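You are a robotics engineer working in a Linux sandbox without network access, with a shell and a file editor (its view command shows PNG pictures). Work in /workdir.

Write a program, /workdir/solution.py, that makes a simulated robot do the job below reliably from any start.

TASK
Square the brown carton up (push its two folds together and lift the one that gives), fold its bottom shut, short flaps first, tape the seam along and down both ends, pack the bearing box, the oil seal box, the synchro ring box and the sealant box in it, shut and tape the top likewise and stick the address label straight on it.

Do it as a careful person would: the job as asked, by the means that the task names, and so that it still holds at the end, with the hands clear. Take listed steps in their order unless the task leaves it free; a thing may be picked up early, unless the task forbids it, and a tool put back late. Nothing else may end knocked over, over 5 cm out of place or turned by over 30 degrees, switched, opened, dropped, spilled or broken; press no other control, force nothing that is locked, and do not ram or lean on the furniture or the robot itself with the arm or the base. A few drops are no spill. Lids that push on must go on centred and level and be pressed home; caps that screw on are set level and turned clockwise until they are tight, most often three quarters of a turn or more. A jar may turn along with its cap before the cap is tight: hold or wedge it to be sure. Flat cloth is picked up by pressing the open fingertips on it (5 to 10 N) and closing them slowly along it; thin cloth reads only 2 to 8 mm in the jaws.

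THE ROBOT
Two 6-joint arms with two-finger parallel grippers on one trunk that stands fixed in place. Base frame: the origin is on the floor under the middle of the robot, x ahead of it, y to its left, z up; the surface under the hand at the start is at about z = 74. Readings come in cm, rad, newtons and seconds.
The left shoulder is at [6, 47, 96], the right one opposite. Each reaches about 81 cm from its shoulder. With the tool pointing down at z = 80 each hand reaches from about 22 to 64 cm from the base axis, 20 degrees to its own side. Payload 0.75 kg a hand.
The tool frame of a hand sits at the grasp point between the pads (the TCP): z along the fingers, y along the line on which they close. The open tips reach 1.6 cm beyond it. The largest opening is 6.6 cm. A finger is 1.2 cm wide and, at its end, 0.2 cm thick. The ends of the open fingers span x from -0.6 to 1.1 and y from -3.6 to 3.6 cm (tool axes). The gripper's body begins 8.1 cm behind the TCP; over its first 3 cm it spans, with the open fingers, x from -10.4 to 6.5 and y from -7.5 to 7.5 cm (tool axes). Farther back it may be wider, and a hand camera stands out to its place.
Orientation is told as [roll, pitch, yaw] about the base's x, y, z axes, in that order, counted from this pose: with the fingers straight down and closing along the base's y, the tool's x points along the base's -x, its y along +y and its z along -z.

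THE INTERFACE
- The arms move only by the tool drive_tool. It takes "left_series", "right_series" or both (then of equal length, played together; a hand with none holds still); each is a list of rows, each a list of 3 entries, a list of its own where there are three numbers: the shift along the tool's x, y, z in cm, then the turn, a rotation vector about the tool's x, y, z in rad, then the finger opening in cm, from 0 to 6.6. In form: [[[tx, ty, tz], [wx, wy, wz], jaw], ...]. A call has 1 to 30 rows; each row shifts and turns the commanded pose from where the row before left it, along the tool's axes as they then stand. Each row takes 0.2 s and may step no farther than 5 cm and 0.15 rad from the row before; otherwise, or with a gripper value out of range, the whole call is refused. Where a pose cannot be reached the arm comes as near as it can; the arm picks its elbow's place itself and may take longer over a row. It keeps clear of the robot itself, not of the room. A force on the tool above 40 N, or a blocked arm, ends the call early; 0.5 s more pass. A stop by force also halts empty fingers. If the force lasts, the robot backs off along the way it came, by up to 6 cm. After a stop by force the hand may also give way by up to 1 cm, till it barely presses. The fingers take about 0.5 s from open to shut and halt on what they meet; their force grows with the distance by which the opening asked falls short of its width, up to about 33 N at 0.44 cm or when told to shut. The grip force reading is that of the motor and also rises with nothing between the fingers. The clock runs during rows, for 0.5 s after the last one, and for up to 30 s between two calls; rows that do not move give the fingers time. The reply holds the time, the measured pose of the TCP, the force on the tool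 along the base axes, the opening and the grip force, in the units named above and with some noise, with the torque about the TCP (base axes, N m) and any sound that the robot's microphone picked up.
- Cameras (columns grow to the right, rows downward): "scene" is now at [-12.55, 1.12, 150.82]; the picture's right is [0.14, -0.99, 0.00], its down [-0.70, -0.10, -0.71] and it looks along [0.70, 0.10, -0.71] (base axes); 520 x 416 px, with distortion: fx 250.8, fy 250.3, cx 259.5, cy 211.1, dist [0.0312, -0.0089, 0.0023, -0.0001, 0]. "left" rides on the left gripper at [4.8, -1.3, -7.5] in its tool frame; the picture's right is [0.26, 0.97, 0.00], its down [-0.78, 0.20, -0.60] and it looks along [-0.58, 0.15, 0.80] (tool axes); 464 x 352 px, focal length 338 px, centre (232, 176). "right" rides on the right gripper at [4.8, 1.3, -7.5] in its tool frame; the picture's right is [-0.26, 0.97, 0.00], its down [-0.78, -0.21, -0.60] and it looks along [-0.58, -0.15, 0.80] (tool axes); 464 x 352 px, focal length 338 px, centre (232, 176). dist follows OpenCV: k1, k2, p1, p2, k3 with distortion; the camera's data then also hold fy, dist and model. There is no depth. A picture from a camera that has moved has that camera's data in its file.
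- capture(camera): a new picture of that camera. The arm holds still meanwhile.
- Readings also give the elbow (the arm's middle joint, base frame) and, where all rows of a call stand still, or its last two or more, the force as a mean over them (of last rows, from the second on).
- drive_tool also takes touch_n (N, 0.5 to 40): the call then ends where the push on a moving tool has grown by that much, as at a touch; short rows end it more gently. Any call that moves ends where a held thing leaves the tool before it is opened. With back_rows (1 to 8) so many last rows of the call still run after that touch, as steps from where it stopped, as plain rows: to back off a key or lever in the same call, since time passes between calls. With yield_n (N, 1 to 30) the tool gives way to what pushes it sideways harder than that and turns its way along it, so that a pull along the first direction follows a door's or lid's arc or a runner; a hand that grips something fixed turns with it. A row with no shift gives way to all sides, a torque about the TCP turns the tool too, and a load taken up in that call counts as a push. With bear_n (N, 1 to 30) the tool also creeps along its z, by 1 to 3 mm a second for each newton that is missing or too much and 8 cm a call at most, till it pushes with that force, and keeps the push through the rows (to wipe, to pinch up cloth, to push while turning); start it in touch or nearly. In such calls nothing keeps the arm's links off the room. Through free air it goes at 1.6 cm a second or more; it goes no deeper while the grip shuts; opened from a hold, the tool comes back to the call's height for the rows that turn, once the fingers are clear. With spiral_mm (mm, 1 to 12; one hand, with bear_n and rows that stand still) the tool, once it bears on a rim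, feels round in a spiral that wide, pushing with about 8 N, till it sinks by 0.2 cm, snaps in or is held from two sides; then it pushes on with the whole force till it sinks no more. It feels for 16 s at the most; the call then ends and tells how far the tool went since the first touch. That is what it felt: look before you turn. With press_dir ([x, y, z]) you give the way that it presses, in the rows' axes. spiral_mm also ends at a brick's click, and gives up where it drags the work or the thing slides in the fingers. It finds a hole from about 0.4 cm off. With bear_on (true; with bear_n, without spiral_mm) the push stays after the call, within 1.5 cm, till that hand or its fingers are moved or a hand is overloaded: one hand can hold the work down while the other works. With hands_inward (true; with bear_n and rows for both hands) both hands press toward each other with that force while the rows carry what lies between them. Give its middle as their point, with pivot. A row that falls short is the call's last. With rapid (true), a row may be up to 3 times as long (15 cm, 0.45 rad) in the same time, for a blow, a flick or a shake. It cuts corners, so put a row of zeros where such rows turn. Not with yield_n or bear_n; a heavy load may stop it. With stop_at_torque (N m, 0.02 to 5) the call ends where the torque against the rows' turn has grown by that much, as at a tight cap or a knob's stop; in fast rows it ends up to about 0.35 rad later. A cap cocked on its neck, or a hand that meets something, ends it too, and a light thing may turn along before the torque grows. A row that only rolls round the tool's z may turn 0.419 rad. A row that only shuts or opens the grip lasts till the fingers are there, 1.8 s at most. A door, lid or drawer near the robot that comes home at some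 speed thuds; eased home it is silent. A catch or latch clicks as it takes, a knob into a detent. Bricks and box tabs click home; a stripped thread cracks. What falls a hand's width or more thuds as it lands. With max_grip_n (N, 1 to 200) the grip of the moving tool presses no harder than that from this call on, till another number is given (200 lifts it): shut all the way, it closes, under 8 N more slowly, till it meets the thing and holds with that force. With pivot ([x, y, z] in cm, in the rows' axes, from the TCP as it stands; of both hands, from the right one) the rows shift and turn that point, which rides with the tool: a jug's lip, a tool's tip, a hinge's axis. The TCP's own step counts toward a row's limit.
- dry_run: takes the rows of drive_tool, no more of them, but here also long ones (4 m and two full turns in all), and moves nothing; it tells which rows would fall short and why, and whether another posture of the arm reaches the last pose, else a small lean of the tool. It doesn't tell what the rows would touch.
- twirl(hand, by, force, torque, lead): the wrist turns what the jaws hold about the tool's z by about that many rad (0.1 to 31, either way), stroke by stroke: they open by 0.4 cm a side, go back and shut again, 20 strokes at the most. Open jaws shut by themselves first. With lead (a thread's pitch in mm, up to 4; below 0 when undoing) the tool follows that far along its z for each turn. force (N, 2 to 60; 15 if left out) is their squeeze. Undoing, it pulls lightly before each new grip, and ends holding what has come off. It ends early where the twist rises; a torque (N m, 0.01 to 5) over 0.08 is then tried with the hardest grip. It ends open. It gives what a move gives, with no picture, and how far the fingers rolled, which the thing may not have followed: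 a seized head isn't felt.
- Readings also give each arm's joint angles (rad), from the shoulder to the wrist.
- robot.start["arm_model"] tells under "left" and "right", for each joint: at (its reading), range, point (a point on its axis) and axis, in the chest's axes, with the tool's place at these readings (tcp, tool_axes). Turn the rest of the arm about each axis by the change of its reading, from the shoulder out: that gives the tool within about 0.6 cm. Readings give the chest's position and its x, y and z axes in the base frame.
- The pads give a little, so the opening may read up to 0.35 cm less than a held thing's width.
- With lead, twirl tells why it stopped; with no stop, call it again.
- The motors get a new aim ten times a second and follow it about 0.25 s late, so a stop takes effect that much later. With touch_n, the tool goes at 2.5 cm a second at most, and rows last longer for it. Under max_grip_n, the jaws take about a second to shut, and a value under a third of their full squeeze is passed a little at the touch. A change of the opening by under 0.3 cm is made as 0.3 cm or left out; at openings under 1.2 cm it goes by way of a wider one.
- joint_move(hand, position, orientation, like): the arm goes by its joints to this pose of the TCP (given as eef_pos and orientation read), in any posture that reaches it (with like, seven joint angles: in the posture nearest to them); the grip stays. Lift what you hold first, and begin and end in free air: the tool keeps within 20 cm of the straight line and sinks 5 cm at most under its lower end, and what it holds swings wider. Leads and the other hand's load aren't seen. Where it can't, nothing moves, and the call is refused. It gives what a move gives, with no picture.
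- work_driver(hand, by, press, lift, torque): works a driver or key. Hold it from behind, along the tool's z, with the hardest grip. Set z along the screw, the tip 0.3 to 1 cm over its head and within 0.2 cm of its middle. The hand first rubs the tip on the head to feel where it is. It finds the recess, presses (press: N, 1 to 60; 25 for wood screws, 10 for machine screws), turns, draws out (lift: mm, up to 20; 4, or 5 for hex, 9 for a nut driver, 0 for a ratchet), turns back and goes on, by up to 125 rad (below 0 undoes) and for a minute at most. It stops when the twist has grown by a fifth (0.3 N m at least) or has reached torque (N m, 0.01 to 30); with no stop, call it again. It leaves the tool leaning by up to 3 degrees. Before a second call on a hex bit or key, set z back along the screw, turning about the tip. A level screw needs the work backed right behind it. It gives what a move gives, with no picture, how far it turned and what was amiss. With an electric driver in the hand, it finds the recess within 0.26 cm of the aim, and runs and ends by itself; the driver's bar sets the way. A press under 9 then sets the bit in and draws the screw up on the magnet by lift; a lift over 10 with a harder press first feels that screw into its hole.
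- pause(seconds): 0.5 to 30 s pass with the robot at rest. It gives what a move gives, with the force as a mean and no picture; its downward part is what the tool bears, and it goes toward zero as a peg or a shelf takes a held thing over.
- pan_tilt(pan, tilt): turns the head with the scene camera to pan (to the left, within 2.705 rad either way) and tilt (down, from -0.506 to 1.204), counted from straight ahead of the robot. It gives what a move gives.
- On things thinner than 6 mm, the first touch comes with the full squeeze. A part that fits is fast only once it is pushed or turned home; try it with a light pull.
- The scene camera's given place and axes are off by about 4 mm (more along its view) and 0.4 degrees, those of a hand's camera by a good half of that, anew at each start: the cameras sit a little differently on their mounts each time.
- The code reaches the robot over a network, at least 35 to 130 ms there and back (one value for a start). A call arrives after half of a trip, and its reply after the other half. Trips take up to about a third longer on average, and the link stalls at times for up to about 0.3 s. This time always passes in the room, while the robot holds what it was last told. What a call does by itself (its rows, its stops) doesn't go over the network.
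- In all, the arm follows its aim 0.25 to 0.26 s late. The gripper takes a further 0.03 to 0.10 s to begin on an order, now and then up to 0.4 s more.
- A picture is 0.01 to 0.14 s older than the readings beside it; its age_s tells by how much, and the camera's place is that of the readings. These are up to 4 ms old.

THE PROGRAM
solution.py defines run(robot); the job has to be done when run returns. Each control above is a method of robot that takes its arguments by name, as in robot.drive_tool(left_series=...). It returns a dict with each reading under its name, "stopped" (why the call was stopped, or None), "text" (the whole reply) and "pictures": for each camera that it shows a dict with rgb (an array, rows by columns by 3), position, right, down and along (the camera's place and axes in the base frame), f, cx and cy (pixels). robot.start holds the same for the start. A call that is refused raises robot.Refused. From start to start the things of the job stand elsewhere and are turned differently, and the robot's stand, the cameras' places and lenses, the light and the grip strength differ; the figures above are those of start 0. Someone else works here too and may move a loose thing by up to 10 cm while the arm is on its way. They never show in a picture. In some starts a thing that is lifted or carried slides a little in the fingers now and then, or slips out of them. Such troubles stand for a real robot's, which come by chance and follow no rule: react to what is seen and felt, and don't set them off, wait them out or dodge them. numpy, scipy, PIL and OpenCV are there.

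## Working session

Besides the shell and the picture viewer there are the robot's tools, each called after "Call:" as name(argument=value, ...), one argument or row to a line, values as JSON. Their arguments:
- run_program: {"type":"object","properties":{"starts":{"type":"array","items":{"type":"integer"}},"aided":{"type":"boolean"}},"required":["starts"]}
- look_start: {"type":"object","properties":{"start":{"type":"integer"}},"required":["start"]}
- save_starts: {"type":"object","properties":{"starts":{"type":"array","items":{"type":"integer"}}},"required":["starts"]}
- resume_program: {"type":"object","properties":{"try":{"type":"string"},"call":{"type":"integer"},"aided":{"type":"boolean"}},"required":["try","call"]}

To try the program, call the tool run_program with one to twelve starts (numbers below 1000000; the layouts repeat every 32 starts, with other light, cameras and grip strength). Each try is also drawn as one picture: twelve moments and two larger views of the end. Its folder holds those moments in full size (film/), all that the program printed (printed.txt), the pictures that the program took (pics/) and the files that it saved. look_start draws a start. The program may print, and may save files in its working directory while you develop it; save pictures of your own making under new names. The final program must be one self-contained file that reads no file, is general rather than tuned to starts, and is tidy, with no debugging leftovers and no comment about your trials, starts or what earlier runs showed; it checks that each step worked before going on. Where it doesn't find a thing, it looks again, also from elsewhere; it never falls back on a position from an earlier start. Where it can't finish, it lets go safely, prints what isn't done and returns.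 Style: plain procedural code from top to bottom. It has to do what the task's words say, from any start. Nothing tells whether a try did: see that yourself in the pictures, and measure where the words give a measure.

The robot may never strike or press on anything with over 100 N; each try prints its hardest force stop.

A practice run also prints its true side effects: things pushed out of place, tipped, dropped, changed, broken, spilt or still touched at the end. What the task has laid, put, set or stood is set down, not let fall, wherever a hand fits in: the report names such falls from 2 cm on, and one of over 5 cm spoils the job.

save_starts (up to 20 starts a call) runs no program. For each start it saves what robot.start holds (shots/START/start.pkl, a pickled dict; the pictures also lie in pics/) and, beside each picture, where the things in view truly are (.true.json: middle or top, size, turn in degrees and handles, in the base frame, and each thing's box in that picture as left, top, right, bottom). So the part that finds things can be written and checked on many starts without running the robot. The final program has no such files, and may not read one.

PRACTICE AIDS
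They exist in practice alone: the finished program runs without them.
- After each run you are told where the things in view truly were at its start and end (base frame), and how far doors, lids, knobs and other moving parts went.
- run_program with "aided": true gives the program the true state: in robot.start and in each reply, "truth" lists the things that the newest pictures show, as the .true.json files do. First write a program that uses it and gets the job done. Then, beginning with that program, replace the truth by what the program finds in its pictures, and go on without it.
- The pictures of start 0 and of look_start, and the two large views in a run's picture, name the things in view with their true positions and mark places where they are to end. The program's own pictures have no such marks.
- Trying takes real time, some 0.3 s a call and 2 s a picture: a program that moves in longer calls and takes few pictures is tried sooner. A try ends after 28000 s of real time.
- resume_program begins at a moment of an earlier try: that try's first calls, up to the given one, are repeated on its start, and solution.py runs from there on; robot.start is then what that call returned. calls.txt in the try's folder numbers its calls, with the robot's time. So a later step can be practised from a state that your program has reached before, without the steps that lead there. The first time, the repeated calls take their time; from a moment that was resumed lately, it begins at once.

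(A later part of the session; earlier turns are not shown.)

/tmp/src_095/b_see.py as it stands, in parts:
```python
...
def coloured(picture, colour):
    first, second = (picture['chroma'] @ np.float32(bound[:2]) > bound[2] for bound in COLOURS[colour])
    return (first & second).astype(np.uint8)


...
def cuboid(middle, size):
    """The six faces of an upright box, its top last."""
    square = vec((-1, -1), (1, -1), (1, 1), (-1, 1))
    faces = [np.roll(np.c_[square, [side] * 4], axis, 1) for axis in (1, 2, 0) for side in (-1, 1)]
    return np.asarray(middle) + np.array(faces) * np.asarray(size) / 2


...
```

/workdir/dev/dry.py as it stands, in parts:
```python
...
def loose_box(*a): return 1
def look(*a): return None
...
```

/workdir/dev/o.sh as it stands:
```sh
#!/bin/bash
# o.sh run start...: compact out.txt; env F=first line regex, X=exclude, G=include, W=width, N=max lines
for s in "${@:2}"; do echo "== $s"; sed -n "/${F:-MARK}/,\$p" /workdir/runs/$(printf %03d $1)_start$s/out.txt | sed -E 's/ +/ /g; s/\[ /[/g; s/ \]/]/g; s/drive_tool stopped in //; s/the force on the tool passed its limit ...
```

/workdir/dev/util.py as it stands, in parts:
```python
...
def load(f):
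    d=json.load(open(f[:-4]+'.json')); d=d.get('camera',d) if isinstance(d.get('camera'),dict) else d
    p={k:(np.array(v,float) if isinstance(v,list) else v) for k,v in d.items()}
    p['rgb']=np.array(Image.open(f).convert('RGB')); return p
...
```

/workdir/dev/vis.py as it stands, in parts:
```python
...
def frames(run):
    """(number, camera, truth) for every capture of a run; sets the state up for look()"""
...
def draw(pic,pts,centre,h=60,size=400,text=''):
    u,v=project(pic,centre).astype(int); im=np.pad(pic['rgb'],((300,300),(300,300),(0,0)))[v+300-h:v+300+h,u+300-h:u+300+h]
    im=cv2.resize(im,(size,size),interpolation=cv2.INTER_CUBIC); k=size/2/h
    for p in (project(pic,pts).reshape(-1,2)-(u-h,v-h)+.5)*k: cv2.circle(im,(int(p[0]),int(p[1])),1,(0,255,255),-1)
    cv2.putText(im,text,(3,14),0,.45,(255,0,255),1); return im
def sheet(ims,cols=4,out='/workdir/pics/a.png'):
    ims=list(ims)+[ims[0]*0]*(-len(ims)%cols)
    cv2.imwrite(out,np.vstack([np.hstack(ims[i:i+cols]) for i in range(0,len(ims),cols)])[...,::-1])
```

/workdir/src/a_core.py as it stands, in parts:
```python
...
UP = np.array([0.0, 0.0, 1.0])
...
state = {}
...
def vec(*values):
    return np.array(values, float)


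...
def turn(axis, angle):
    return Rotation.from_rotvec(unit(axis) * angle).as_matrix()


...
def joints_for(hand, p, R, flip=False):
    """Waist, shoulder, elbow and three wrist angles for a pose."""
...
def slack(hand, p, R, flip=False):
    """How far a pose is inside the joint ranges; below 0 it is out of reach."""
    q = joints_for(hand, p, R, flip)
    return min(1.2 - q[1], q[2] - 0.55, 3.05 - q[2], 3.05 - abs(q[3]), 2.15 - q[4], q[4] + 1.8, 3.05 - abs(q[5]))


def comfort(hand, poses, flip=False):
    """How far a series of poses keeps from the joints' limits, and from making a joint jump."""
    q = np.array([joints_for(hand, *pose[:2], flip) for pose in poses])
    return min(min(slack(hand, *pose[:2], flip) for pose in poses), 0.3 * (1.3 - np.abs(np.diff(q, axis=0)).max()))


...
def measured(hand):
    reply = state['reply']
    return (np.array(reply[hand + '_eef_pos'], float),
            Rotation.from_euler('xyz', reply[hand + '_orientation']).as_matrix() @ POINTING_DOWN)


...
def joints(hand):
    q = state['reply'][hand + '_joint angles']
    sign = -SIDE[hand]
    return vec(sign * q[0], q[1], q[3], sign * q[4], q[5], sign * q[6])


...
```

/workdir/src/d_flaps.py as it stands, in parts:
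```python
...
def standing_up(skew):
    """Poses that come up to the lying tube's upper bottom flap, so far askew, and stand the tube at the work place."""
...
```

```bash
cd /workdir && F="8 pack" W=200 X="SAW" dev/o.sh 97 104 | head -60;  F="8 pack" W=200 X="SAW" dev/o.sh 97 126 | head -50; F="2 squar" W=200 dev/o.sh 97 123 | tail -32
```

```text
== 104
MARK 8 packing the bearing box call 341 t 436 cpu 24
bearing box [43.97 17.21 77.1] (5.2, 5.2, 2.2) right ease -0.35
relay [32 -2.5 76.2] 0.07 0
 close miss 0.5 fill 0.99
pick bearing box left top [43.97 17.21 77.1] close (array([-1.35, -0.74, 0.19]), 3.0) true ([42.8, 17.0, 76.0], -85.0, 0)
 close miss 0.4 fill 1.00
pick bearing box left top [42.62 16.46 77.1] close (array([0.08, -0.04, 0.14]), -0.0) true ([42.8, 17.0, 76.0], -85.0, 0)
gap 5.12 ([42.8, 17.0, 76.0], -84.0, 0)
#358 STOP joint_move stopped (left hand): the held thing left the tool; the commanded pose is now the measured one
Once more, as the bearing box is not well in the hand
bearing box [41.29 16.69 80.1] (5.2, 2.2, 5.2) right ease -0.35
relay [32 -2.5 79.2] 0.22 0.3
 close miss 15.7 fill 1.64
pick bearing box left top [41.29 16.69 80.1] close None true ([41.5, 16.8, 76.0], -75.0, 0)
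 close miss 0.9 fill 0.52
pick bearing box left top [41.29 16.69 80.1] close (array([-0.64, -0.74, 6.16]), 2.0) true ([41.5, 16.8, 76.0], -75.0, 0)
gap 0.0 ([41.5, 16.8, 76.0], -75.0, 0)
Once more, as the bearing box is not well in the hand
bearing box [41.29 16.72 80.1] (5.2, 2.2, 5.2) right ease -0.35
relay [32 -2.5 79.2] 0.22 0.3
 close miss 14.3 fill 1.64
pick bearing box left top [41.29 16.72 80.1] close None true ([41.5, 16.8, 76.0], -75.0, 0)
 close miss 0.8 fill 0.52
pick bearing box left top [41.29 16.72 80.1] close (array([-0.66, -0.73, 6.14]), 2.0) true ([41.5, 16.8, 76.0], -75.0, 0)
gap 0.0 ([41.5, 16.8, 76.0], -75.0, 0)
Once more, as the bearing box is not well in the hand
bearing box [41.31 16.67 80.1] (5.2, 2.2, 5.2) right ease -0.35
relay [32 -2.5 79.2] 0.22 0.3
 close miss 14.2 fill 1.65
pick bearing box left top [41.31 16.67 80.1] close None true ([41.5, 16.8, 76.0], -75.0, 0)
 close miss 0.8 fill 0.52
pick bearing box left top [41.31 16.67 80.1] close (array([-0.67, -0.65, 6.1]), 3.0) true ([41.5, 16.8, 76.0], -75.0, 0)
gap 0.0 ([41.5, 16.8, 76.0], -75.0, 0)
Stopped, as the bearing box is not well in the hand 
== 126
MARK 8 packing the bearing box call 382 t 509 cpu 26
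bearing box [53.56 16.19 77.1] (5.2, 5.2, 2.2) right ease -0.35
relay [32 -3.5 76.2] 0.07 0
 close miss 0.9 fill 1.04
pick bearing box left top [53.56 16.19 77.1] close (array([-0.51, -0.09, -1.13]), 8.0) true ([53.1, 16.0, 76.0], 35.0, 0)
 close miss 0.4 fill 1.00
pick bearing box left top [53.05 16.09 77.1] close (array([0.34, -0.3 , -0.25]), -2.0) true ([53.1, 16.0, 76.0], 35.0, 0)
gap 5.15 ([53.2, 16.0, 76.0], 35.0, 0)
down ([32.0, -3.1, 75.2], 41.0, 1)
bearing box [32.32 -3.09 76.2] (5.2, 5.2, 2.2) right ease 0.25
 close miss 0.5 fill 1.01
pick bearing box right top [32.32 -3.09 76.2] close (array([-0.48, 0.53, -0.34]), -2.0) true ([32.0, -3.1, 75.1], 41.0, 0)
 close miss 0.3 fill 1.00
pick bearing box right top [31.84 -2.56 76.2] close (array([0.01, -0.28, -0.05]), 0.0) true ([32.0, -3.1, 75.1], 41.0, 0)
gap 5.15 ([32.1, -3.0, 75.1], 41.0, 0)
down ([32.3, -23.0, 76.1], -86.0, 2)
in carton bearing box 9.25 ([32.3, -23.1, 75.8], -87.0, 0)
MARK 9 packing the oil seal box call 438 t 574 cpu 29
oil seal box [44.98 11.51 76.9] (5.5, 5.5, 2.0) right ease -0.35
relay [32 -3.5 76] 0.07 0
 close miss 0.3 fill 0.99
pick oil seal box left top [44.98 11.51 76.9] close (array([0.39, 0.16, -0.07]), 6.0) true ([45.2, 12.7, 75.9], 26.0, 0)
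pick oil seal box left top [45.36 11.68 76.9] close None true ([48.4, 20.5, 75.9], 27.0, 0)
Once more, as the oil seal box has been moved
in carton oil seal box 0.0 ([48.4, 20.5, 75.9], 27.0, 0)
Stopped, as the oil seal box is nowhere to be seen 
#58 pressed c [38.6 -21.2 81.7] yaw -52 th 101 l [29.6 -14.3 76.8] r [40.3 -29.1 90]
#61 over 133 c [36.8 -18.1 79.6] yaw -52 th 135 r [36.4 -23.2 85.7]
#62 over 136 c [36.8 -17.9 79.6] yaw -52 th 135 r [36.4 -23.1 85.7]
#64 free c [41 -24.1 81.8] yaw -51 th 83 
#65 SAW [41 -24] yaw -51 0.46 walls 83 | c [41 -24.1 81.8] yaw -51 th 83 
MARK 3 standing it bottom up call 65 t 81 cpu 7
#67 SAW [41 -24] yaw -50 0.45 walls 82 | c [41 -24.1 81.8] yaw -51 th 83 
skew 0.4 0.0
REFUSED joint_move it found no way there; nothing moved
REFUSED joint_move it found no way there; nothing moved
Once more, as the right arm has no way on: it found no way there; nothing moved
#75 SAW [41 -24] yaw -50 0.47 walls 82 | c [41 -24.1 81.8] yaw -51 th 83 
skew 0.4 0.0
REFUSED joint_move it found no way there; nothing moved
REFUSED joint_move it found no way there; nothing moved
REFUSED joint_move it found no way there; nothing moved
REFUSED joint_move it found no way there; nothing moved
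Once more, as the right arm has no way on: it found no way there; nothing moved
#86 SAW [41 -24.1] yaw -50 0.48 walls 82 | c [41 -24.1 81.8] yaw -51 th 83 
skew 0.4 0.0
REFUSED joint_move it found no way there; nothing moved
REFUSED joint_move it found no way there; nothing moved
REFUSED joint_move it found no way there; nothing moved
REFUSED joint_move it found no way there; nothing moved
Once more, as the right arm has no way on: it found no way there; nothing moved
#97 SAW [41 -24.1] yaw -51 0.48 walls 82 | c [41 -24.1 81.8] yaw -51 th 83 
skew 0.4 0.0
REFUSED joint_move it found no way there; nothing moved
REFUSED joint_move it found no way there; nothing moved
REFUSED joint_move it found no way there; nothing moved
REFUSED joint_move it found no way there; nothing moved
Stopped, as the right arm has no way on: it found no way there; nothing moved 
```

```bash
cd /workdir && cat > /tmp/t34.py <<'E'
WITH_D=True
exec(open('/workdir/dev/vis.py').read())
DBGV=True
ims=[]
for run,lo,hi,name in (('097_start104',359,385,'bearing box'),('097_start126',445,480,'oil seal box')):
  k=0
  for n,cam,T in frames(run):
    if lo<=n<=hi and name in T and k<4:
        pic=look(cam); c=vec(*T[name]['centre']); k+=1
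        if cam=='scene':
            f=loose_box(pic,name); print(n,f and f[0],c)
            ims.append(draw(pic,c[None] if f is None else f[0]+cuboid(-f[2][2]/2*UP,f[2]).reshape(-1,3)@turn(UP,f[1]).T,c,30,330,str(n)))
        else:
            ims.append(cv2.resize(pic['rgb'],(330,330)))
sheet(ims,4)
E
cat dev/lib.py; python3 /tmp/t34.py
```

```text
import glob,re
for f in sorted(glob.glob('/workdir/src/*.py')): exec(compile(re.sub(r'(?m)^( *)#D ',r'\1',open(f).read()) if globals().get('WITH_D') else open(f).read(),f,'exec'))
bearing box [(1.19, array([43., 17.]), 2.2), (1.23, array([41., 17.]), 5.2)]
365 [41.31 16.7  80.1 ] [41.5 16.8 76. ]
bearing box [(1.18, array([43., 17.]), 2.2), (1.22, array([41., 17.]), 5.2)]
366 [41.29 16.69 80.1 ] [41.5 16.8 76. ]
oil seal box [(-0.27, array([47., 26.]), 2.0)]
450 None [48.4 20.5 75.9]
oil seal box []
453 None [48.4 20.5 75.9]
```

View /workdir/pics/a.png

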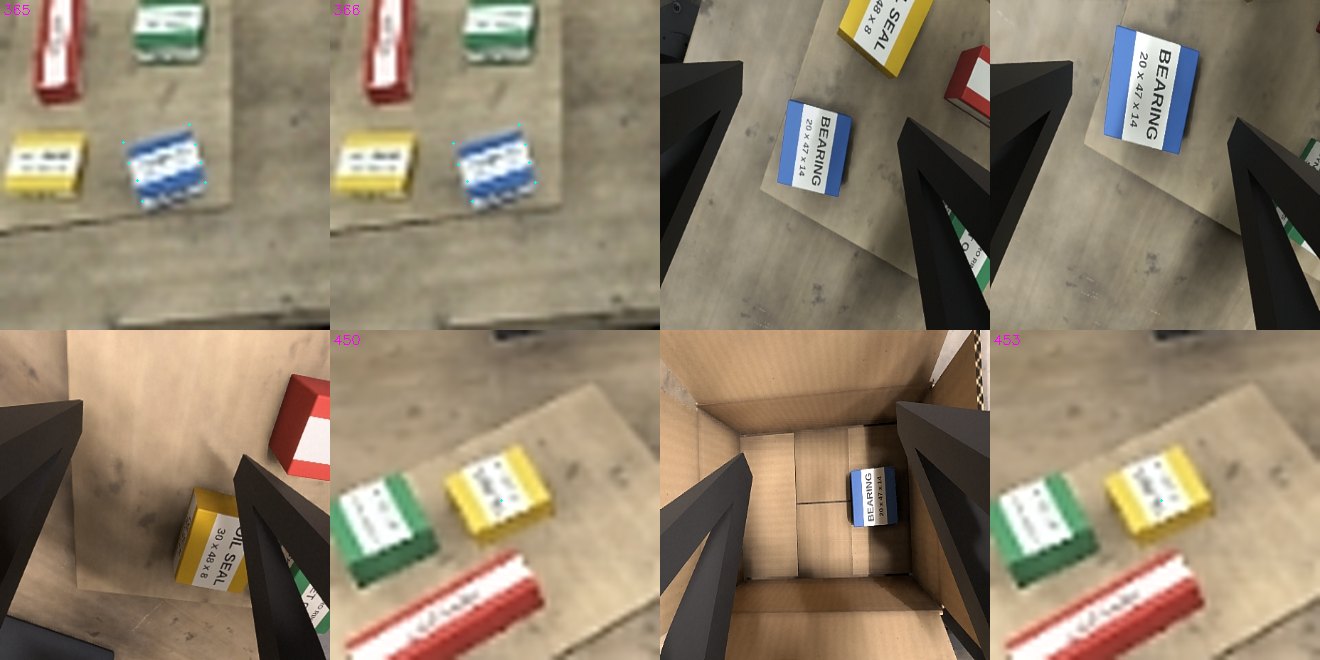

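```bash
cd /workdir && cat > /tmp/t35.py <<'E'
WITH_D=True
exec(open('/workdir/dev/vis.py').read())
DBGV=True
ims=[]
for run,lo,hi,name in (('097_start126',438,480,'oil seal box'),):
  k=0
  for n,cam,T in frames(run):
    if lo<=n<=hi and name in T and cam=='scene' and k<4:
        pic=look(cam); c=vec(*T[name]['centre']); k+=1
        m=coloured(pic,'yellow'); 
        ims.append(draw(pic,c[None],c,50,330,str(n)))
        ims.append(draw(dict(pic,rgb=np.dstack([m*255]*3)),c[None],c,50,330,str(n)))
sheet(ims,4)
E
python3 /tmp/t35.py
```

```text
(no output)
```

View /workdir/pics/a.png

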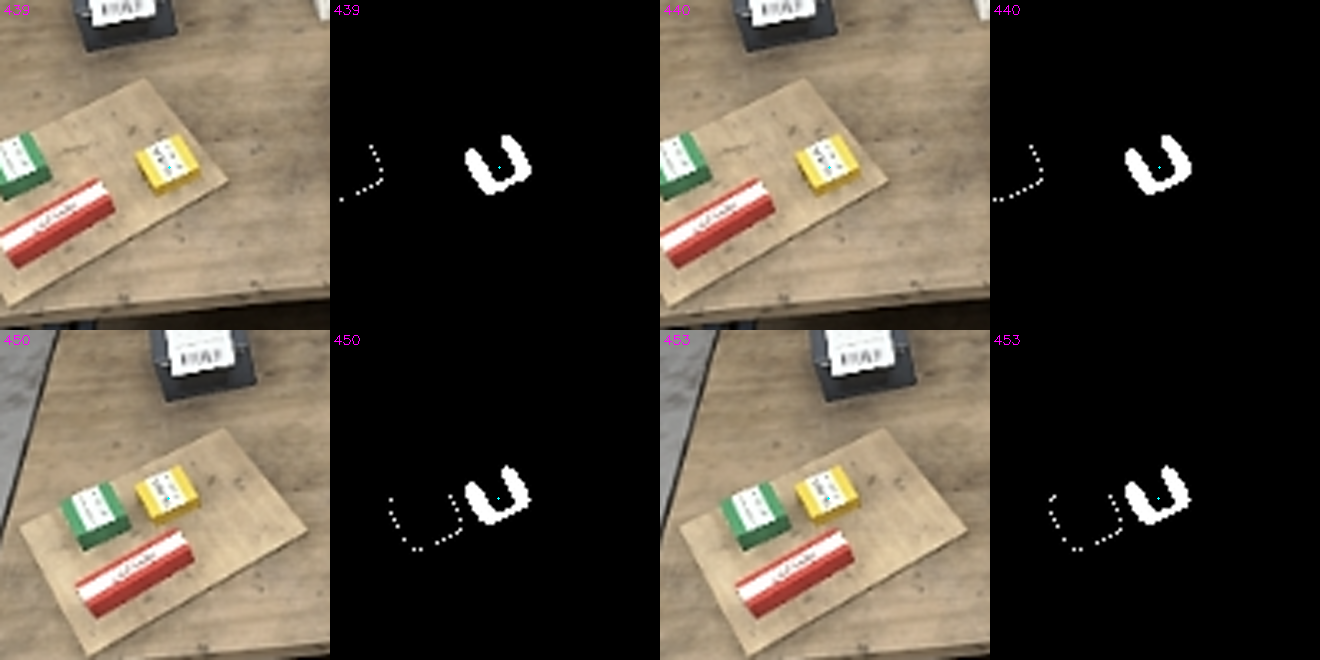

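```bash
cd /workdir && cat > /tmp/t36.py <<'E'
exec(open('/workdir/dev/vis.py').read())
D=pickle.load(open('/workdir/runs/097_start123/log.pkl','rb'))
for c in D['calls']:
    if 64<=c[0]<=86 and 'left_eef_pos' in c[4]:
        state['reply']=c[4]; print(c[0],c[1],c[3].get('hand'),measured('right')[0].round(1),joints('right').round(2), np.round(c[3].get('like',[]),2))
state.update(D['log'][67]); state['reply']=[c for c in D['calls'] if c[0]==66][0][4]
print(state['carton'])
for skew in (0, -0.2, 0.2, -0.4, 0.4, -0.6,0.6):
    r=standing_up(skew); print(skew, comfort('right',r).round(2), r[0][0].round(1), joints_for('right',*r[0]).round(2), joints_for('right',*r[1]).round(2), [slack('right',*p).round(2) for p in r])
E
python3 /tmp/t36.py; sed -n 1,60p src/c_open.py; grep -c . runs/097_start123/calls.txt; sed -n 66,76p runs/097_start123/calls.txt | cut -c1-260
```

```text
64 drive_tool None [ 41.6 -31.   98. ] [ 0.48  0.14  1.67 -0.12  1.34 -0.11] []
66 joint_move left [ 41.6 -31.   98.1] [ 0.48  0.13  1.67 -0.12  1.34 -0.11] [-0.21 -0.71  0.    2.19  0.11  1.18 -0.22]
68 joint_move right [ 27.5 -33.6  97.8] [ 1.24 -0.62  2.96 -1.81  0.97  0.65] [ 1.25 -0.63  0.    2.97 -1.82  0.97  0.66]
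70 joint_move right [ 27.9 -33.6  94.4] [ 1.25 -0.3   3.   -1.98  1.12  1.02] [ 1.25 -0.3   0.    3.01 -1.98  1.13  1.03]
72 drive_tool None [ 27.9 -33.6  94.3] [ 1.25 -0.3   3.   -1.98  1.12  1.03] []
73 drive_tool None [ 27.8 -33.9 103.7] [ 1.25 -0.83  2.81 -1.53  0.98  0.17] []
74 joint_move right [ 29.8 -50.  107.3] [-0.2  -0.71  2.2   0.1   1.18 -0.22] [-0.21 -0.71  0.    2.19  0.11  1.18 -0.22]
77 joint_move right [ 28.6 -52.6  94.8] [ 0.52 -0.35  2.62 -1.02  1.23  0.58] [ 0.52 -0.34  0.    2.63 -1.03  1.23  0.59]
79 joint_move right [ 31.8 -45.5  94.2] [ 0.88 -0.16  2.83 -1.58  1.25  0.99] [ 0.88 -0.16  0.    2.84 -1.59  1.26  0.99]
81 joint_move right [ 31.2 -39.4  93. ] [ 1.06 -0.06  2.94 -1.87  1.26  1.19] [ 1.06 -0.07  0.    2.94 -1.87  1.27  1.2 ]
83 drive_tool None [ 31.2 -39.4  93. ] [ 1.06 -0.06  2.94 -1.87  1.26  1.19] []
84 drive_tool None [ 30.9 -39.7 102.4] [ 1.07 -0.65  2.81 -1.57  1.15  0.41] []
85 joint_move right [ 29.8 -50.  107.1] [-0.2  -0.7   2.2   0.1   1.18 -0.22] [-0.21 -0.71  0.    2.19  0.11  1.18 -0.22]
{'right': 0.0, 'far': 0.0, 'left': 0.0, 'near': 0.0, 'lower': 0.0, 'walls': 83.0, 'attitude': array([[ 1.,  0.,  0.],
       [ 0.,  0., -1.],
       [ 0.,  1.,  0.]]), 'place': array([ 41.01, -24.05,  74.  ]), 'yaw': -0.8825756573456279, 'share': 0.45686456475290227}
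0 -0.91 [ 28.5 -35.5  91.2] [-0.1  -0.06  3.08  2.33  1.22  1.66] [0.25 0.16 2.91 2.7  1.23 1.6 ] [-0.03, 0.14, 0.32, 0.64, 0.99, 1.15, 0.77, 0.33, 0.44, 0.61, 0.69, 0.74, 0.76, 0.72]
-0.2 -1.19 [ 29.4 -36.4  91.1] [-0.37  0.02  2.93  1.82  1.26  1.81] [0.03 0.18 2.83 2.24 1.22 1.73] [0.12, 0.22, 0.38, 0.28, 0.88, 1.11, 0.76, 0.32, 0.54, 0.77, 0.95, 1.0, 0.97, 0.93]
0.2 -0.21 [ 27.8 -34.4  91.1] [ 0.66 -0.06  3.14 -2.96  1.25  1.5 ] [ 0.57  0.16  2.93 -3.05  1.26  1.51] [-0.09, -0.0, 0.31, 0.63, 0.99, 1.15, 0.78, 0.34, 0.33, 0.42, 0.44, 0.48, 0.55, 0.51]
-0.4 -1.28 [ 30.5 -37.1  91. ] [-0.44  0.13  2.75  1.53  1.32  1.94] [-0.1   0.24  2.71  1.89  1.26  1.87] [0.3, 0.34, 0.46, 0.08, 0.61, 0.95, 0.75, 0.32, 0.64, 0.91, 1.07, 1.18, 1.17, 1.09]
0.4 0.01 [ 27.3 -33.2  91. ] [ 1.27  0.02  3.04 -2.13  1.28  1.4 ] [ 0.87  0.19  2.89 -2.54  1.27  1.43] [0.01, 0.16, 0.34, 0.65, 1.0, 1.08, 0.78, 0.35, 0.2, 0.19, 0.17, 0.22, 0.34, 0.29]
-0.6 -1.32 [ 31.7 -37.6  90.8] [-0.43  0.24  2.57  1.34  1.41  2.05] [-0.15  0.31  2.57  1.62  1.33  1.99] [0.48, 0.48, 0.43, -0.03, 0.45, 0.79, 0.68, 0.32, 0.73, 0.96, 1.15, 1.03, 1.06, 1.15]
0.6 -0.12 [ 27.  -32.   90.8] [ 1.46  0.13  2.88 -1.73  1.33  1.28] [ 1.06  0.24  2.79 -2.13  1.29  1.32] [0.17, 0.26, 0.41, 0.7, 1.02, 0.96, 0.74, 0.36, 0.07, -0.12, -0.12, -0.04, 0.13, 0.07]


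# ---------------------------------------------------------------- the work place

NEIGHBOURS = ('board', 'feeder', 'gun', 'handle')
WORK_Y, WORK_YAW = -11.0, 0.06
BOARD_SHIFT = 3.9


def free_place(packing=False):
    """Where the carton stands clear of its neighbours, with room for the tape gun behind it: as near as may be to
    where both hands reach it well or, for packing, farther to the right."""
    wanted = 1.5 * free_place()[1] - 4.5 if packing else WORK_Y
    places = np.array([(np.interp(y, (-16, WORK_Y), (39, 41.2)), y, TABLE)
                       for y in wanted + vec(*sorted(np.arange(-20, 20, 0.5), key=abs))])
    rim = np.array([(x, y, 0) for x in np.arange(-12, 13, 2) for y in (-8, 0, 8)] + [(17.5, y, 0) for y in (-2, 2.5)])
    room = plan_distance(places[:, None] + rim, *NEIGHBOURS).min(1)
    return places[np.minimum(room, 2.0).argmax()]


def slide_board(shift):
    """Slide the board with the left fingertips, set on it between the boxes."""
    middle = level(state['obstacles']['board'][0]) + (TABLE + BOARD[2]) * UP
    spots = middle + np.array([(x, y, 0) for x in np.arange(-4, 4.1, 0.5) for y in np.arange(-3, 8.1, 0.5)])
    spot = spots[(np.minimum(plan_distance(spots, *BOXES), 3.0) - 0.3 * np.abs(spots - middle) @ (1, 0.1, 0)).argmax()]
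    p, R = tip_at(spot, tilted(unit(level(spot - SHOULDER['left'])), 0.1))
    travel('left', (p + 8 * UP, R, 0.0))
    p = p + feel_table('left', (p, R), (5.0, 3.0, 1.5)) * UP
    press_down('left', 2.2)
    start = level(measured('left')[0]) + p[2] * UP
    steer('left', [(start + share * shift, R) for share in (0.4, 0.7, 0.9, 1, 1)], 4, [UP])
    #D rep('board slid from %s' % start, 'left')
    restart('left', measured('left'))
    move(left=shifted('left', 9 * UP))
    park('left')
    see_board()


def make_way():
    """Keep the board in its place. Where it takes up the work place, slide it aside, by less than would put it out of place."""
    see_board()
    home, axes, _ = state.setdefault('board home', state['obstacles']['board'])
    aside = BOARD_SHIFT * (home[1] - np.abs(axes[1, :2]) @ BOARD[:2] / 2 < WORK_Y + 6)
    for _ in range(3):
        off = state['obstacles']['board'][0] - home
        if aside and off[1] < aside - 1.2 or np.linalg.norm(off) > BOARD_SHIFT + 0.5:
            slide_board(vec(0, aside, 0) - off)
    #D print('work place', free_place())


# ---------------------------------------------------------------- squaring the carton up
# The tube lies on a long wall. A is the fold at its left end, u points from A along that wall, and the
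# short walls stand at the wall angle; the other fold, C, is the upper right corner.

HOOK = 5.0


def tube_pose(aside=0.0):
    """A point of fold A, so far aside from its middle; also u and the wall angle."""
    carton = state['carton']
93
66 84.2 s joint_move
67 84.3 s capture
68 87.8 s joint_move
69 89.0 s joint_move
70 90.2 s drive_tool
71 92.2 s drive_tool
72 94.8 s joint_move
73 94.8 s capture
74 97.3 s joint_move
75 98.7 s joint_move
76 99.9 s joint_move
```

```bash
cd /workdir && cat src/e_tape.py
```

```text
# ---------------------------------------------------------------- taping
# state['hold'] tells how the right hand holds the gun, see grip_on_gun, and state['roller error'] how far
# the roller has been felt to lie ahead of where that puts it.

FLAT_HOLD = vec(18.4, -0.7, -0.7)


def with_gun(roller, G, *jaw):
    grip, axes = grip_on_gun(state['hold'])
    return (roller + G @ grip, G @ axes) + jaw


def gun_tipped(degrees, lift=0.0):
    """The hand's pose with the gun tipped up on its roller end by so much, and drawn in from its place meanwhile."""
    roller, G = state['gun']
    angle, share = np.radians(degrees), min(1.0, degrees / 48)
    H = turn(UP, -share * bearing(G[:, 0])) @ G @ turn((0, 1, 0), angle) @ turn((1, 0, 0), angle)
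    roller = roller + share * vec(50 - roller[0], max(-0.5 * (45 + roller[1]), -47 - roller[1]), 0)
    rest = 1.3 * np.hypot(*H[:2, 2]) - GUN_HALF_WIDTH + lift
    return with_gun(roller + rest * UP + GUN_HALF_WIDTH * H[:, 2], H)


def gun_over(along, up, lean=10, aside=0.0):
    """The hand's pose with the roller so far along and over the seam, and the gun leaning toward the robot.
    Leaning far, the gun is turned from the seam by state['skew']."""
    (middle, f), angle = carton_pose(), np.radians(lean)
    g = heading(bearing(f) + np.interp(lean, (28, 40), (0, state['skew'])))
    x, y = g * np.sin(angle) - UP * np.cos(angle), g * np.cos(angle) + UP * np.sin(angle)
    roller = middle + along * f + (HEIGHT / 2 + CARD + up) * UP + aside * np.cross(UP, f) - state['roller error'] * y
    return with_gun(roller, np.stack([x, y, np.cross(x, y)], 1))


def carry_gun(poses, speed=8.0, pressing=()):
    for pose in poses:
        steer('right', [pose], speed, pressing)
        need(gap('right') > 1.5, 'the tape gun is not in the hand')


def watch_gun():
    """Follow the gun where it slides or swings between the pads."""
    seen = see_handle(state['hold'] + state['handle bias'])
    if seen is not None:
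        state['hold'] = seen - state['handle bias']


def lay_gun_down():
    """Tip the gun, which is reared up over its place, back on to its side and let go."""
    steer('right', [gun_tipped(degrees, 0.3) for degrees in (48, 36, 24, 12, 0)])
    set_jaw('right', 5.5)
    move(right=shifted('right', 12 * UP))
    #D print('gun back', true_of('red tape gun'))


def take_gun():
    """Grip the handle and rear the gun up on its roller, so that it doesn't swing down between the pads."""
    state.update({'hold': FLAT_HOLD, 'handle bias': np.zeros(3), 'roller error': 0.0, 'skew': 0.0})
    see_gun(['right'])
    travel('right', gun_tipped(0, 11) + (5.5,))
    before = state['gun']
    see_gun(['right'])
    need(np.linalg.norm(state['gun'][0] - before[0]) < 1.5, 'the tape gun has been moved')
    if np.linalg.norm(state['gun'][0] - state.setdefault('gun home', state['gun'])[0]) > 3.5:
        state['gun home'] = state['gun']
    if np.linalg.norm(state['goal']['right'][0] - gun_tipped(0, 11)[0]) > 3:
        travel('right', gun_tipped(0, 11))
    steer('right', [gun_tipped(0, lift) for lift in (6, 4, 1.5, 0)])
    set_jaw('right', 0)
    need(1.5 < gap('right') < 2.7, 'the hand has missed the tape gun')
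    carry_gun([gun_tipped(degrees) for degrees in (12, 24, 36, 48)])
    watch_gun()
    if state['hold'][1] > 1.3 and state.setdefault('regrips', 0) < 2:
        state['regrips'] += 1
        state['hold'][2] = state['hold'][1]
        lay_gun_down()
        raise Again('the tape gun has slid in the fingers')
    carry_gun([gun_tipped(58, 4), gun_over(9, 0, 10, -24), gun_over(14.5, -2, 10, -14)], 12)
    watch_gun()
    hold, share = see_held_gun(state['hold'])
    if share > 0.2:
        state.update({'hold': hold, 'handle bias': state['hold'] - hold})
    #D print('hold', hold, 'share %.2f' % share, 'bias', state['handle bias']); tape_st('hover')


def put_gun_back():
    state['gun'] = state['gun home']
    move(10, right=[gun_over(-12, 2, 30, -18), gun_over(2, 1, 20, -28), gun_tipped(48, 5)])
    correct('right')
    state['handle bias'] = vec(0, 0.5, 0.5)
    watch_gun()
    steer('right', [gun_tipped(48, 2)])
    state['hold'][2] = state['hold'][1]
    lay_gun_down()


def roll(*places, pressing=()):
    """Take the roller through places, as gun_over has them; tells whether tape was heard to come off the roll."""
    state['heard'] = ''
    carry_gun([gun_over(*place) for place in places], 5, pressing)
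    #D DBG['tape'] = DBG.get('tape', '') + ' %.0f,%.0f%s%s' % (*places[-1][:2], '+' * ('rip' in state['heard']), 'SNAP' * ('snap' in state['heard']))
    return 'rip' in state['heard']


def twist():
    """How far the roller trails, as the gun twists between the pads and forces them apart."""
    state['loose'] = min(state['loose'], gap('right'))
    return min(11 * (gap('right') - state['loose']), 3.7)


def follow_carton():
    """Note how far the carton has given way under the hands."""
    found = fit_carton(look(), state['carton'], {}, 1.0, 0.04)
    #D saw(found, {})
    if found['share'] > 0.3:
        note_carton(found)


def tape_far_wall():
    """Press the roller on the far wall till the tape sticks, and roll it up and over the edge."""
    middle, f = carton_pose()
    roll((14.3, -4, 9, -6), (14, -4.6, 8), (13.4, -4.6, 7), (12.8, -4.6, 7))
    state['loose'] = gap('right')
    #D tape_st('beside')
    push = lambda: twist() + (measured('right')[0] - state['goal']['right'][0]) @ f
    for along in np.arange(12.2, 6.5, -0.6):
        if roll((along, -4.6, 7), pressing=[f]) or push() > 3.8:
            break
        stand_firm('left')
    touch = (held_gun(state['hold'])[0] - middle) @ f + twist()
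    #D tape_st('wall')
    along -= 0.3
    for up in (-3.4, -2.2, -1.0):
        along -= 0.4 * (push() < 1.8)
        roll((along, up, 7), pressing=[f])
        stand_firm('left')
    #D tape_st('on')
    roll((along + 0.7, 0.1, 7), pressing=[f])
    state['roller error'] = np.clip(LENGTH / 2 + ROLLER_RADIUS + 0.15 - touch, -1.5, 1.5)
    #D print('roller error %.1f' % state['roller error'])
    roll((12.2, 1.0, 8), pressing=[f])
    roll((11.5, 2.6, 10), (9.6, 2.4, 13))
    #D tape_st('over')


def tape_top(stops):
    """Roll along the seam with the gun's weight on the roller, and with more where no tape comes off.
    Returns how much higher the roller is than it seems."""
    top, errors = carton_pose()[0][2] + HEIGHT / 2 + CARD, []
    for along in stops:
        if not roll((along, ROLLER_RADIUS, top_lean(along)), pressing=[UP]) and twist() < 1.5:
            state['trim']['right'][2] = max(-2.0, state['trim']['right'][2] - 0.4)
        errors.append(top + 1.0 - held_gun(state['hold'])[0][2] - 0.3 * twist())
        if along + twist() < -10.4:
            break
    #D tape_st('top'); print('   errors', np.round(errors, 1))
    return np.median(errors)


def top_lean(along):
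    return np.interp(along, (-10, 3, 9.5), (28, 21, 14))


def near_push():
    return (state['goal']['right'][0] - measured('right')[0]) @ carton_pose()[1]


def in_place(*place):
    return np.linalg.norm(measured('right')[0] - gun_over(*place)[0]) < 3 + twist()


def on_near_wall(along, up, lean, aside):
    """Press the roller on the near wall, with the hand as much higher as the twisting gun lets the roller sink."""
    rip = roll((along, up + twist() * np.sin(np.radians(lean)), lean, aside), pressing=[carton_pose()[1]])
    stand_firm('left')
    return rip


def stick_to_near_wall(lean):
    """Press the roller on the near wall till tape comes off. As it sticks only in line with the strip, the roller
    tries to either side too. Returns how far along and aside the roller is aimed."""
    along = -15.0
    for aside, firm_steps in ((0.2, 2), (-1.2, 2), (1.6, 2), (0.2, 4), (-2.4, 3), (2.8, 3)):
        for _ in range(2):
            roll((along, -1.5 + twist() * np.sin(np.radians(lean)), lean, aside))
        while firm_steps and along < -7.5 + 0.4 * twist() and in_place(along, -1.5, lean, aside):
            along += 0.6
            if on_near_wall(along, -1.5, lean, aside) or 'snap' in state['heard']:
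                #D tape_st('stuck %.1f' % aside)
                return along, aside
            firm_steps -= near_push() > 0.85
        #D tape_st('not stuck %.1f' % aside)
        along = min(along - 3.6, -11.0)
        on_near_wall(along, -1.5, lean, aside)
    return along, 0.0


def tape_near_wall():
    """Lean the gun far over, roll tape down the near wall, and straighten the gun till its blade cuts the tape."""
    leaning = lambda lean: [(-13.8, 2.2, 40), (-15.2, 1.2, 52), (-15.2, 0, lean)]

    def ease_of(choice):
        state['skew'], lean = choice
        places = [(-11.3, 2.2, 28)] + leaning(lean) + [(along, -2, lean) for along in (-15, -13.5, -12)]
        return min(comfort('right', [gun_over(*place) for place in places]), 0.06) - 0.2 * state['skew'] + 0.0003 * lean

    state['skew'], lean = max(((skew, lean) for skew in np.arange(0, 0.25, 0.04) for lean in range(56, 69, 3)), key=ease_of)
    roll(*leaning(lean))
    #D tape_st('lean %d skew %.2f' % (lean, state['skew']))
    along, aside = stick_to_near_wall(lean)
    for up, steepest in ((-2.6, 66), (-3.7, 63), (-4.7, 58), (-4.6, 49), (-4.6, 40), (-4.6, 31), (-4.6, 23)):
        if 'snap' not in state['heard']:
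            along, aside = along + 0.3 * (near_push() < 0.7), aside + 0.12
            on_near_wall(along, up, min(lean, steepest), aside)
    #D tape_st('cut')
    roll((-15, -4.5, 40), (-16.5, -4, 36, -4), (-16.5, -2, 35, -12))
    #D tape_st('away')


def lay_tape():
    """Roll tape up the far wall, along the seam and down the near wall, while the left hand holds the carton.
    The roller leaves the carton at the edges, as the tape bridges a short way."""
    def beside(up):
        middle, f = carton_pose()
        n = np.cross(UP, f)
        return tip_at(middle - 3 * f + 5.8 * n + (HEIGHT / 2 + CARD + up) * UP, tilted(-n, 0.95))

    tape_far_wall()
    state['trim']['right'][2] = 0
    tape_top((9.3, 7.6, 5.5, 3.3, 1))
    move(6, left=[shifted('left', 8 * UP), beside(7)])
    follow_carton()
    state['trim']['left'][:3] = 0
    steer('left', [beside(3), beside(1.5)], 5)
    steer('left', [beside(0)], 5, [UP])
    press_down('left', 2.8)
    height_error = tape_top((-1.3, -3.7, -6.1, -8.4, -10.2, -11.2, -12.2, -13.2, -14.0))
    state['trim']['right'][2] += 1.0
    roll((-11.3, 2.2, 28), pressing=[UP])
    state['trim']['right'][2] = 1.5
    state['roller error'] = np.clip(1.35 * height_error, -1.5, 1.5)
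    tape_near_wall()


def tape_on(picture, points, across):
    """For points on the carton, whether they are redder than the card on either side."""
    middle, left, right = (sample(picture['chroma'], project(picture, points + side * across))[:, 0] for side in (0, 5, -5))
    return middle - np.minimum(left, right) > 0.06


def seam_taped(picture):
    """The share of the seam that tape covers."""
    middle, f = carton_pose()
    n, seam = np.cross(UP, f), middle + (HEIGHT / 2 + CARD) * UP + np.linspace(-10.4, 10.4, 27)[:, None] * f
    return min(tape_on(picture, seam + side * n, n).mean() for side in (-0.6, 0.6))


def check_tape():
    """See that the tape covers the seam and reaches down both ends."""
    picture = look()
    carton = find_carton(picture, {})
    need(carton, 'the flaps have come open')
    note_carton(carton)
    middle, f = carton_pose()
    n, top = np.cross(UP, f), middle + (HEIGHT / 2 + CARD) * UP
    tail = lambda end: top + end * (LENGTH / 2 + CARD) * f - np.linspace(0.8, 3.2, 7)[:, None] * UP
    share = lambda end: max(tape_on(picture, tail(end) + side * n, n).mean() for side in (-1.2, 0, 1.2))
    #D print('tape seam %.2f near %.2f' % (seam_taped(picture), share(-1)))
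    need(seam_taped(picture) > 0.9, 'the tape does not cover the seam')
    need(share(-1) > 0.8, 'the tape does not reach down the near end')
    travel('right', viewing('right', top + 19 * f - 14 * n + 5 * UP, tail(1)[-1]) + (OPEN,))
    picture = look('right')
    #D print('far tail %.2f' % share(1)); mark()
    need(share(1) > 0.7, 'the tape does not reach down the far end')


def hold_taped_flaps():
    """Put the left hand back on flaps that some tape keeps shut already."""
    holding = lambda press: on_long_flap('left', *carton_pose(), 90, press, *HOLDING)
    travel('left', holding(-5))
    confirm_carton()
    steer('left', [holding(-2.5), holding(-0.5)], 5, [UP])
    press_down('left')


def shut_and_tape():
    for hand in HANDS * bool(state['carton']['right'] > 80):
        park(hand)
    if state['carton']['right'] > 80 and seam_taped(look()) > 0.25:
        hold_taped_flaps()
    else:
        fold_flaps()
    persist(take_gun, hands=['right'])
    lay_tape()
    put_gun_back()
    move(8, left=shifted('left', 10 * UP))
    for hand in HANDS:
        park(hand)
    check_tape()
```

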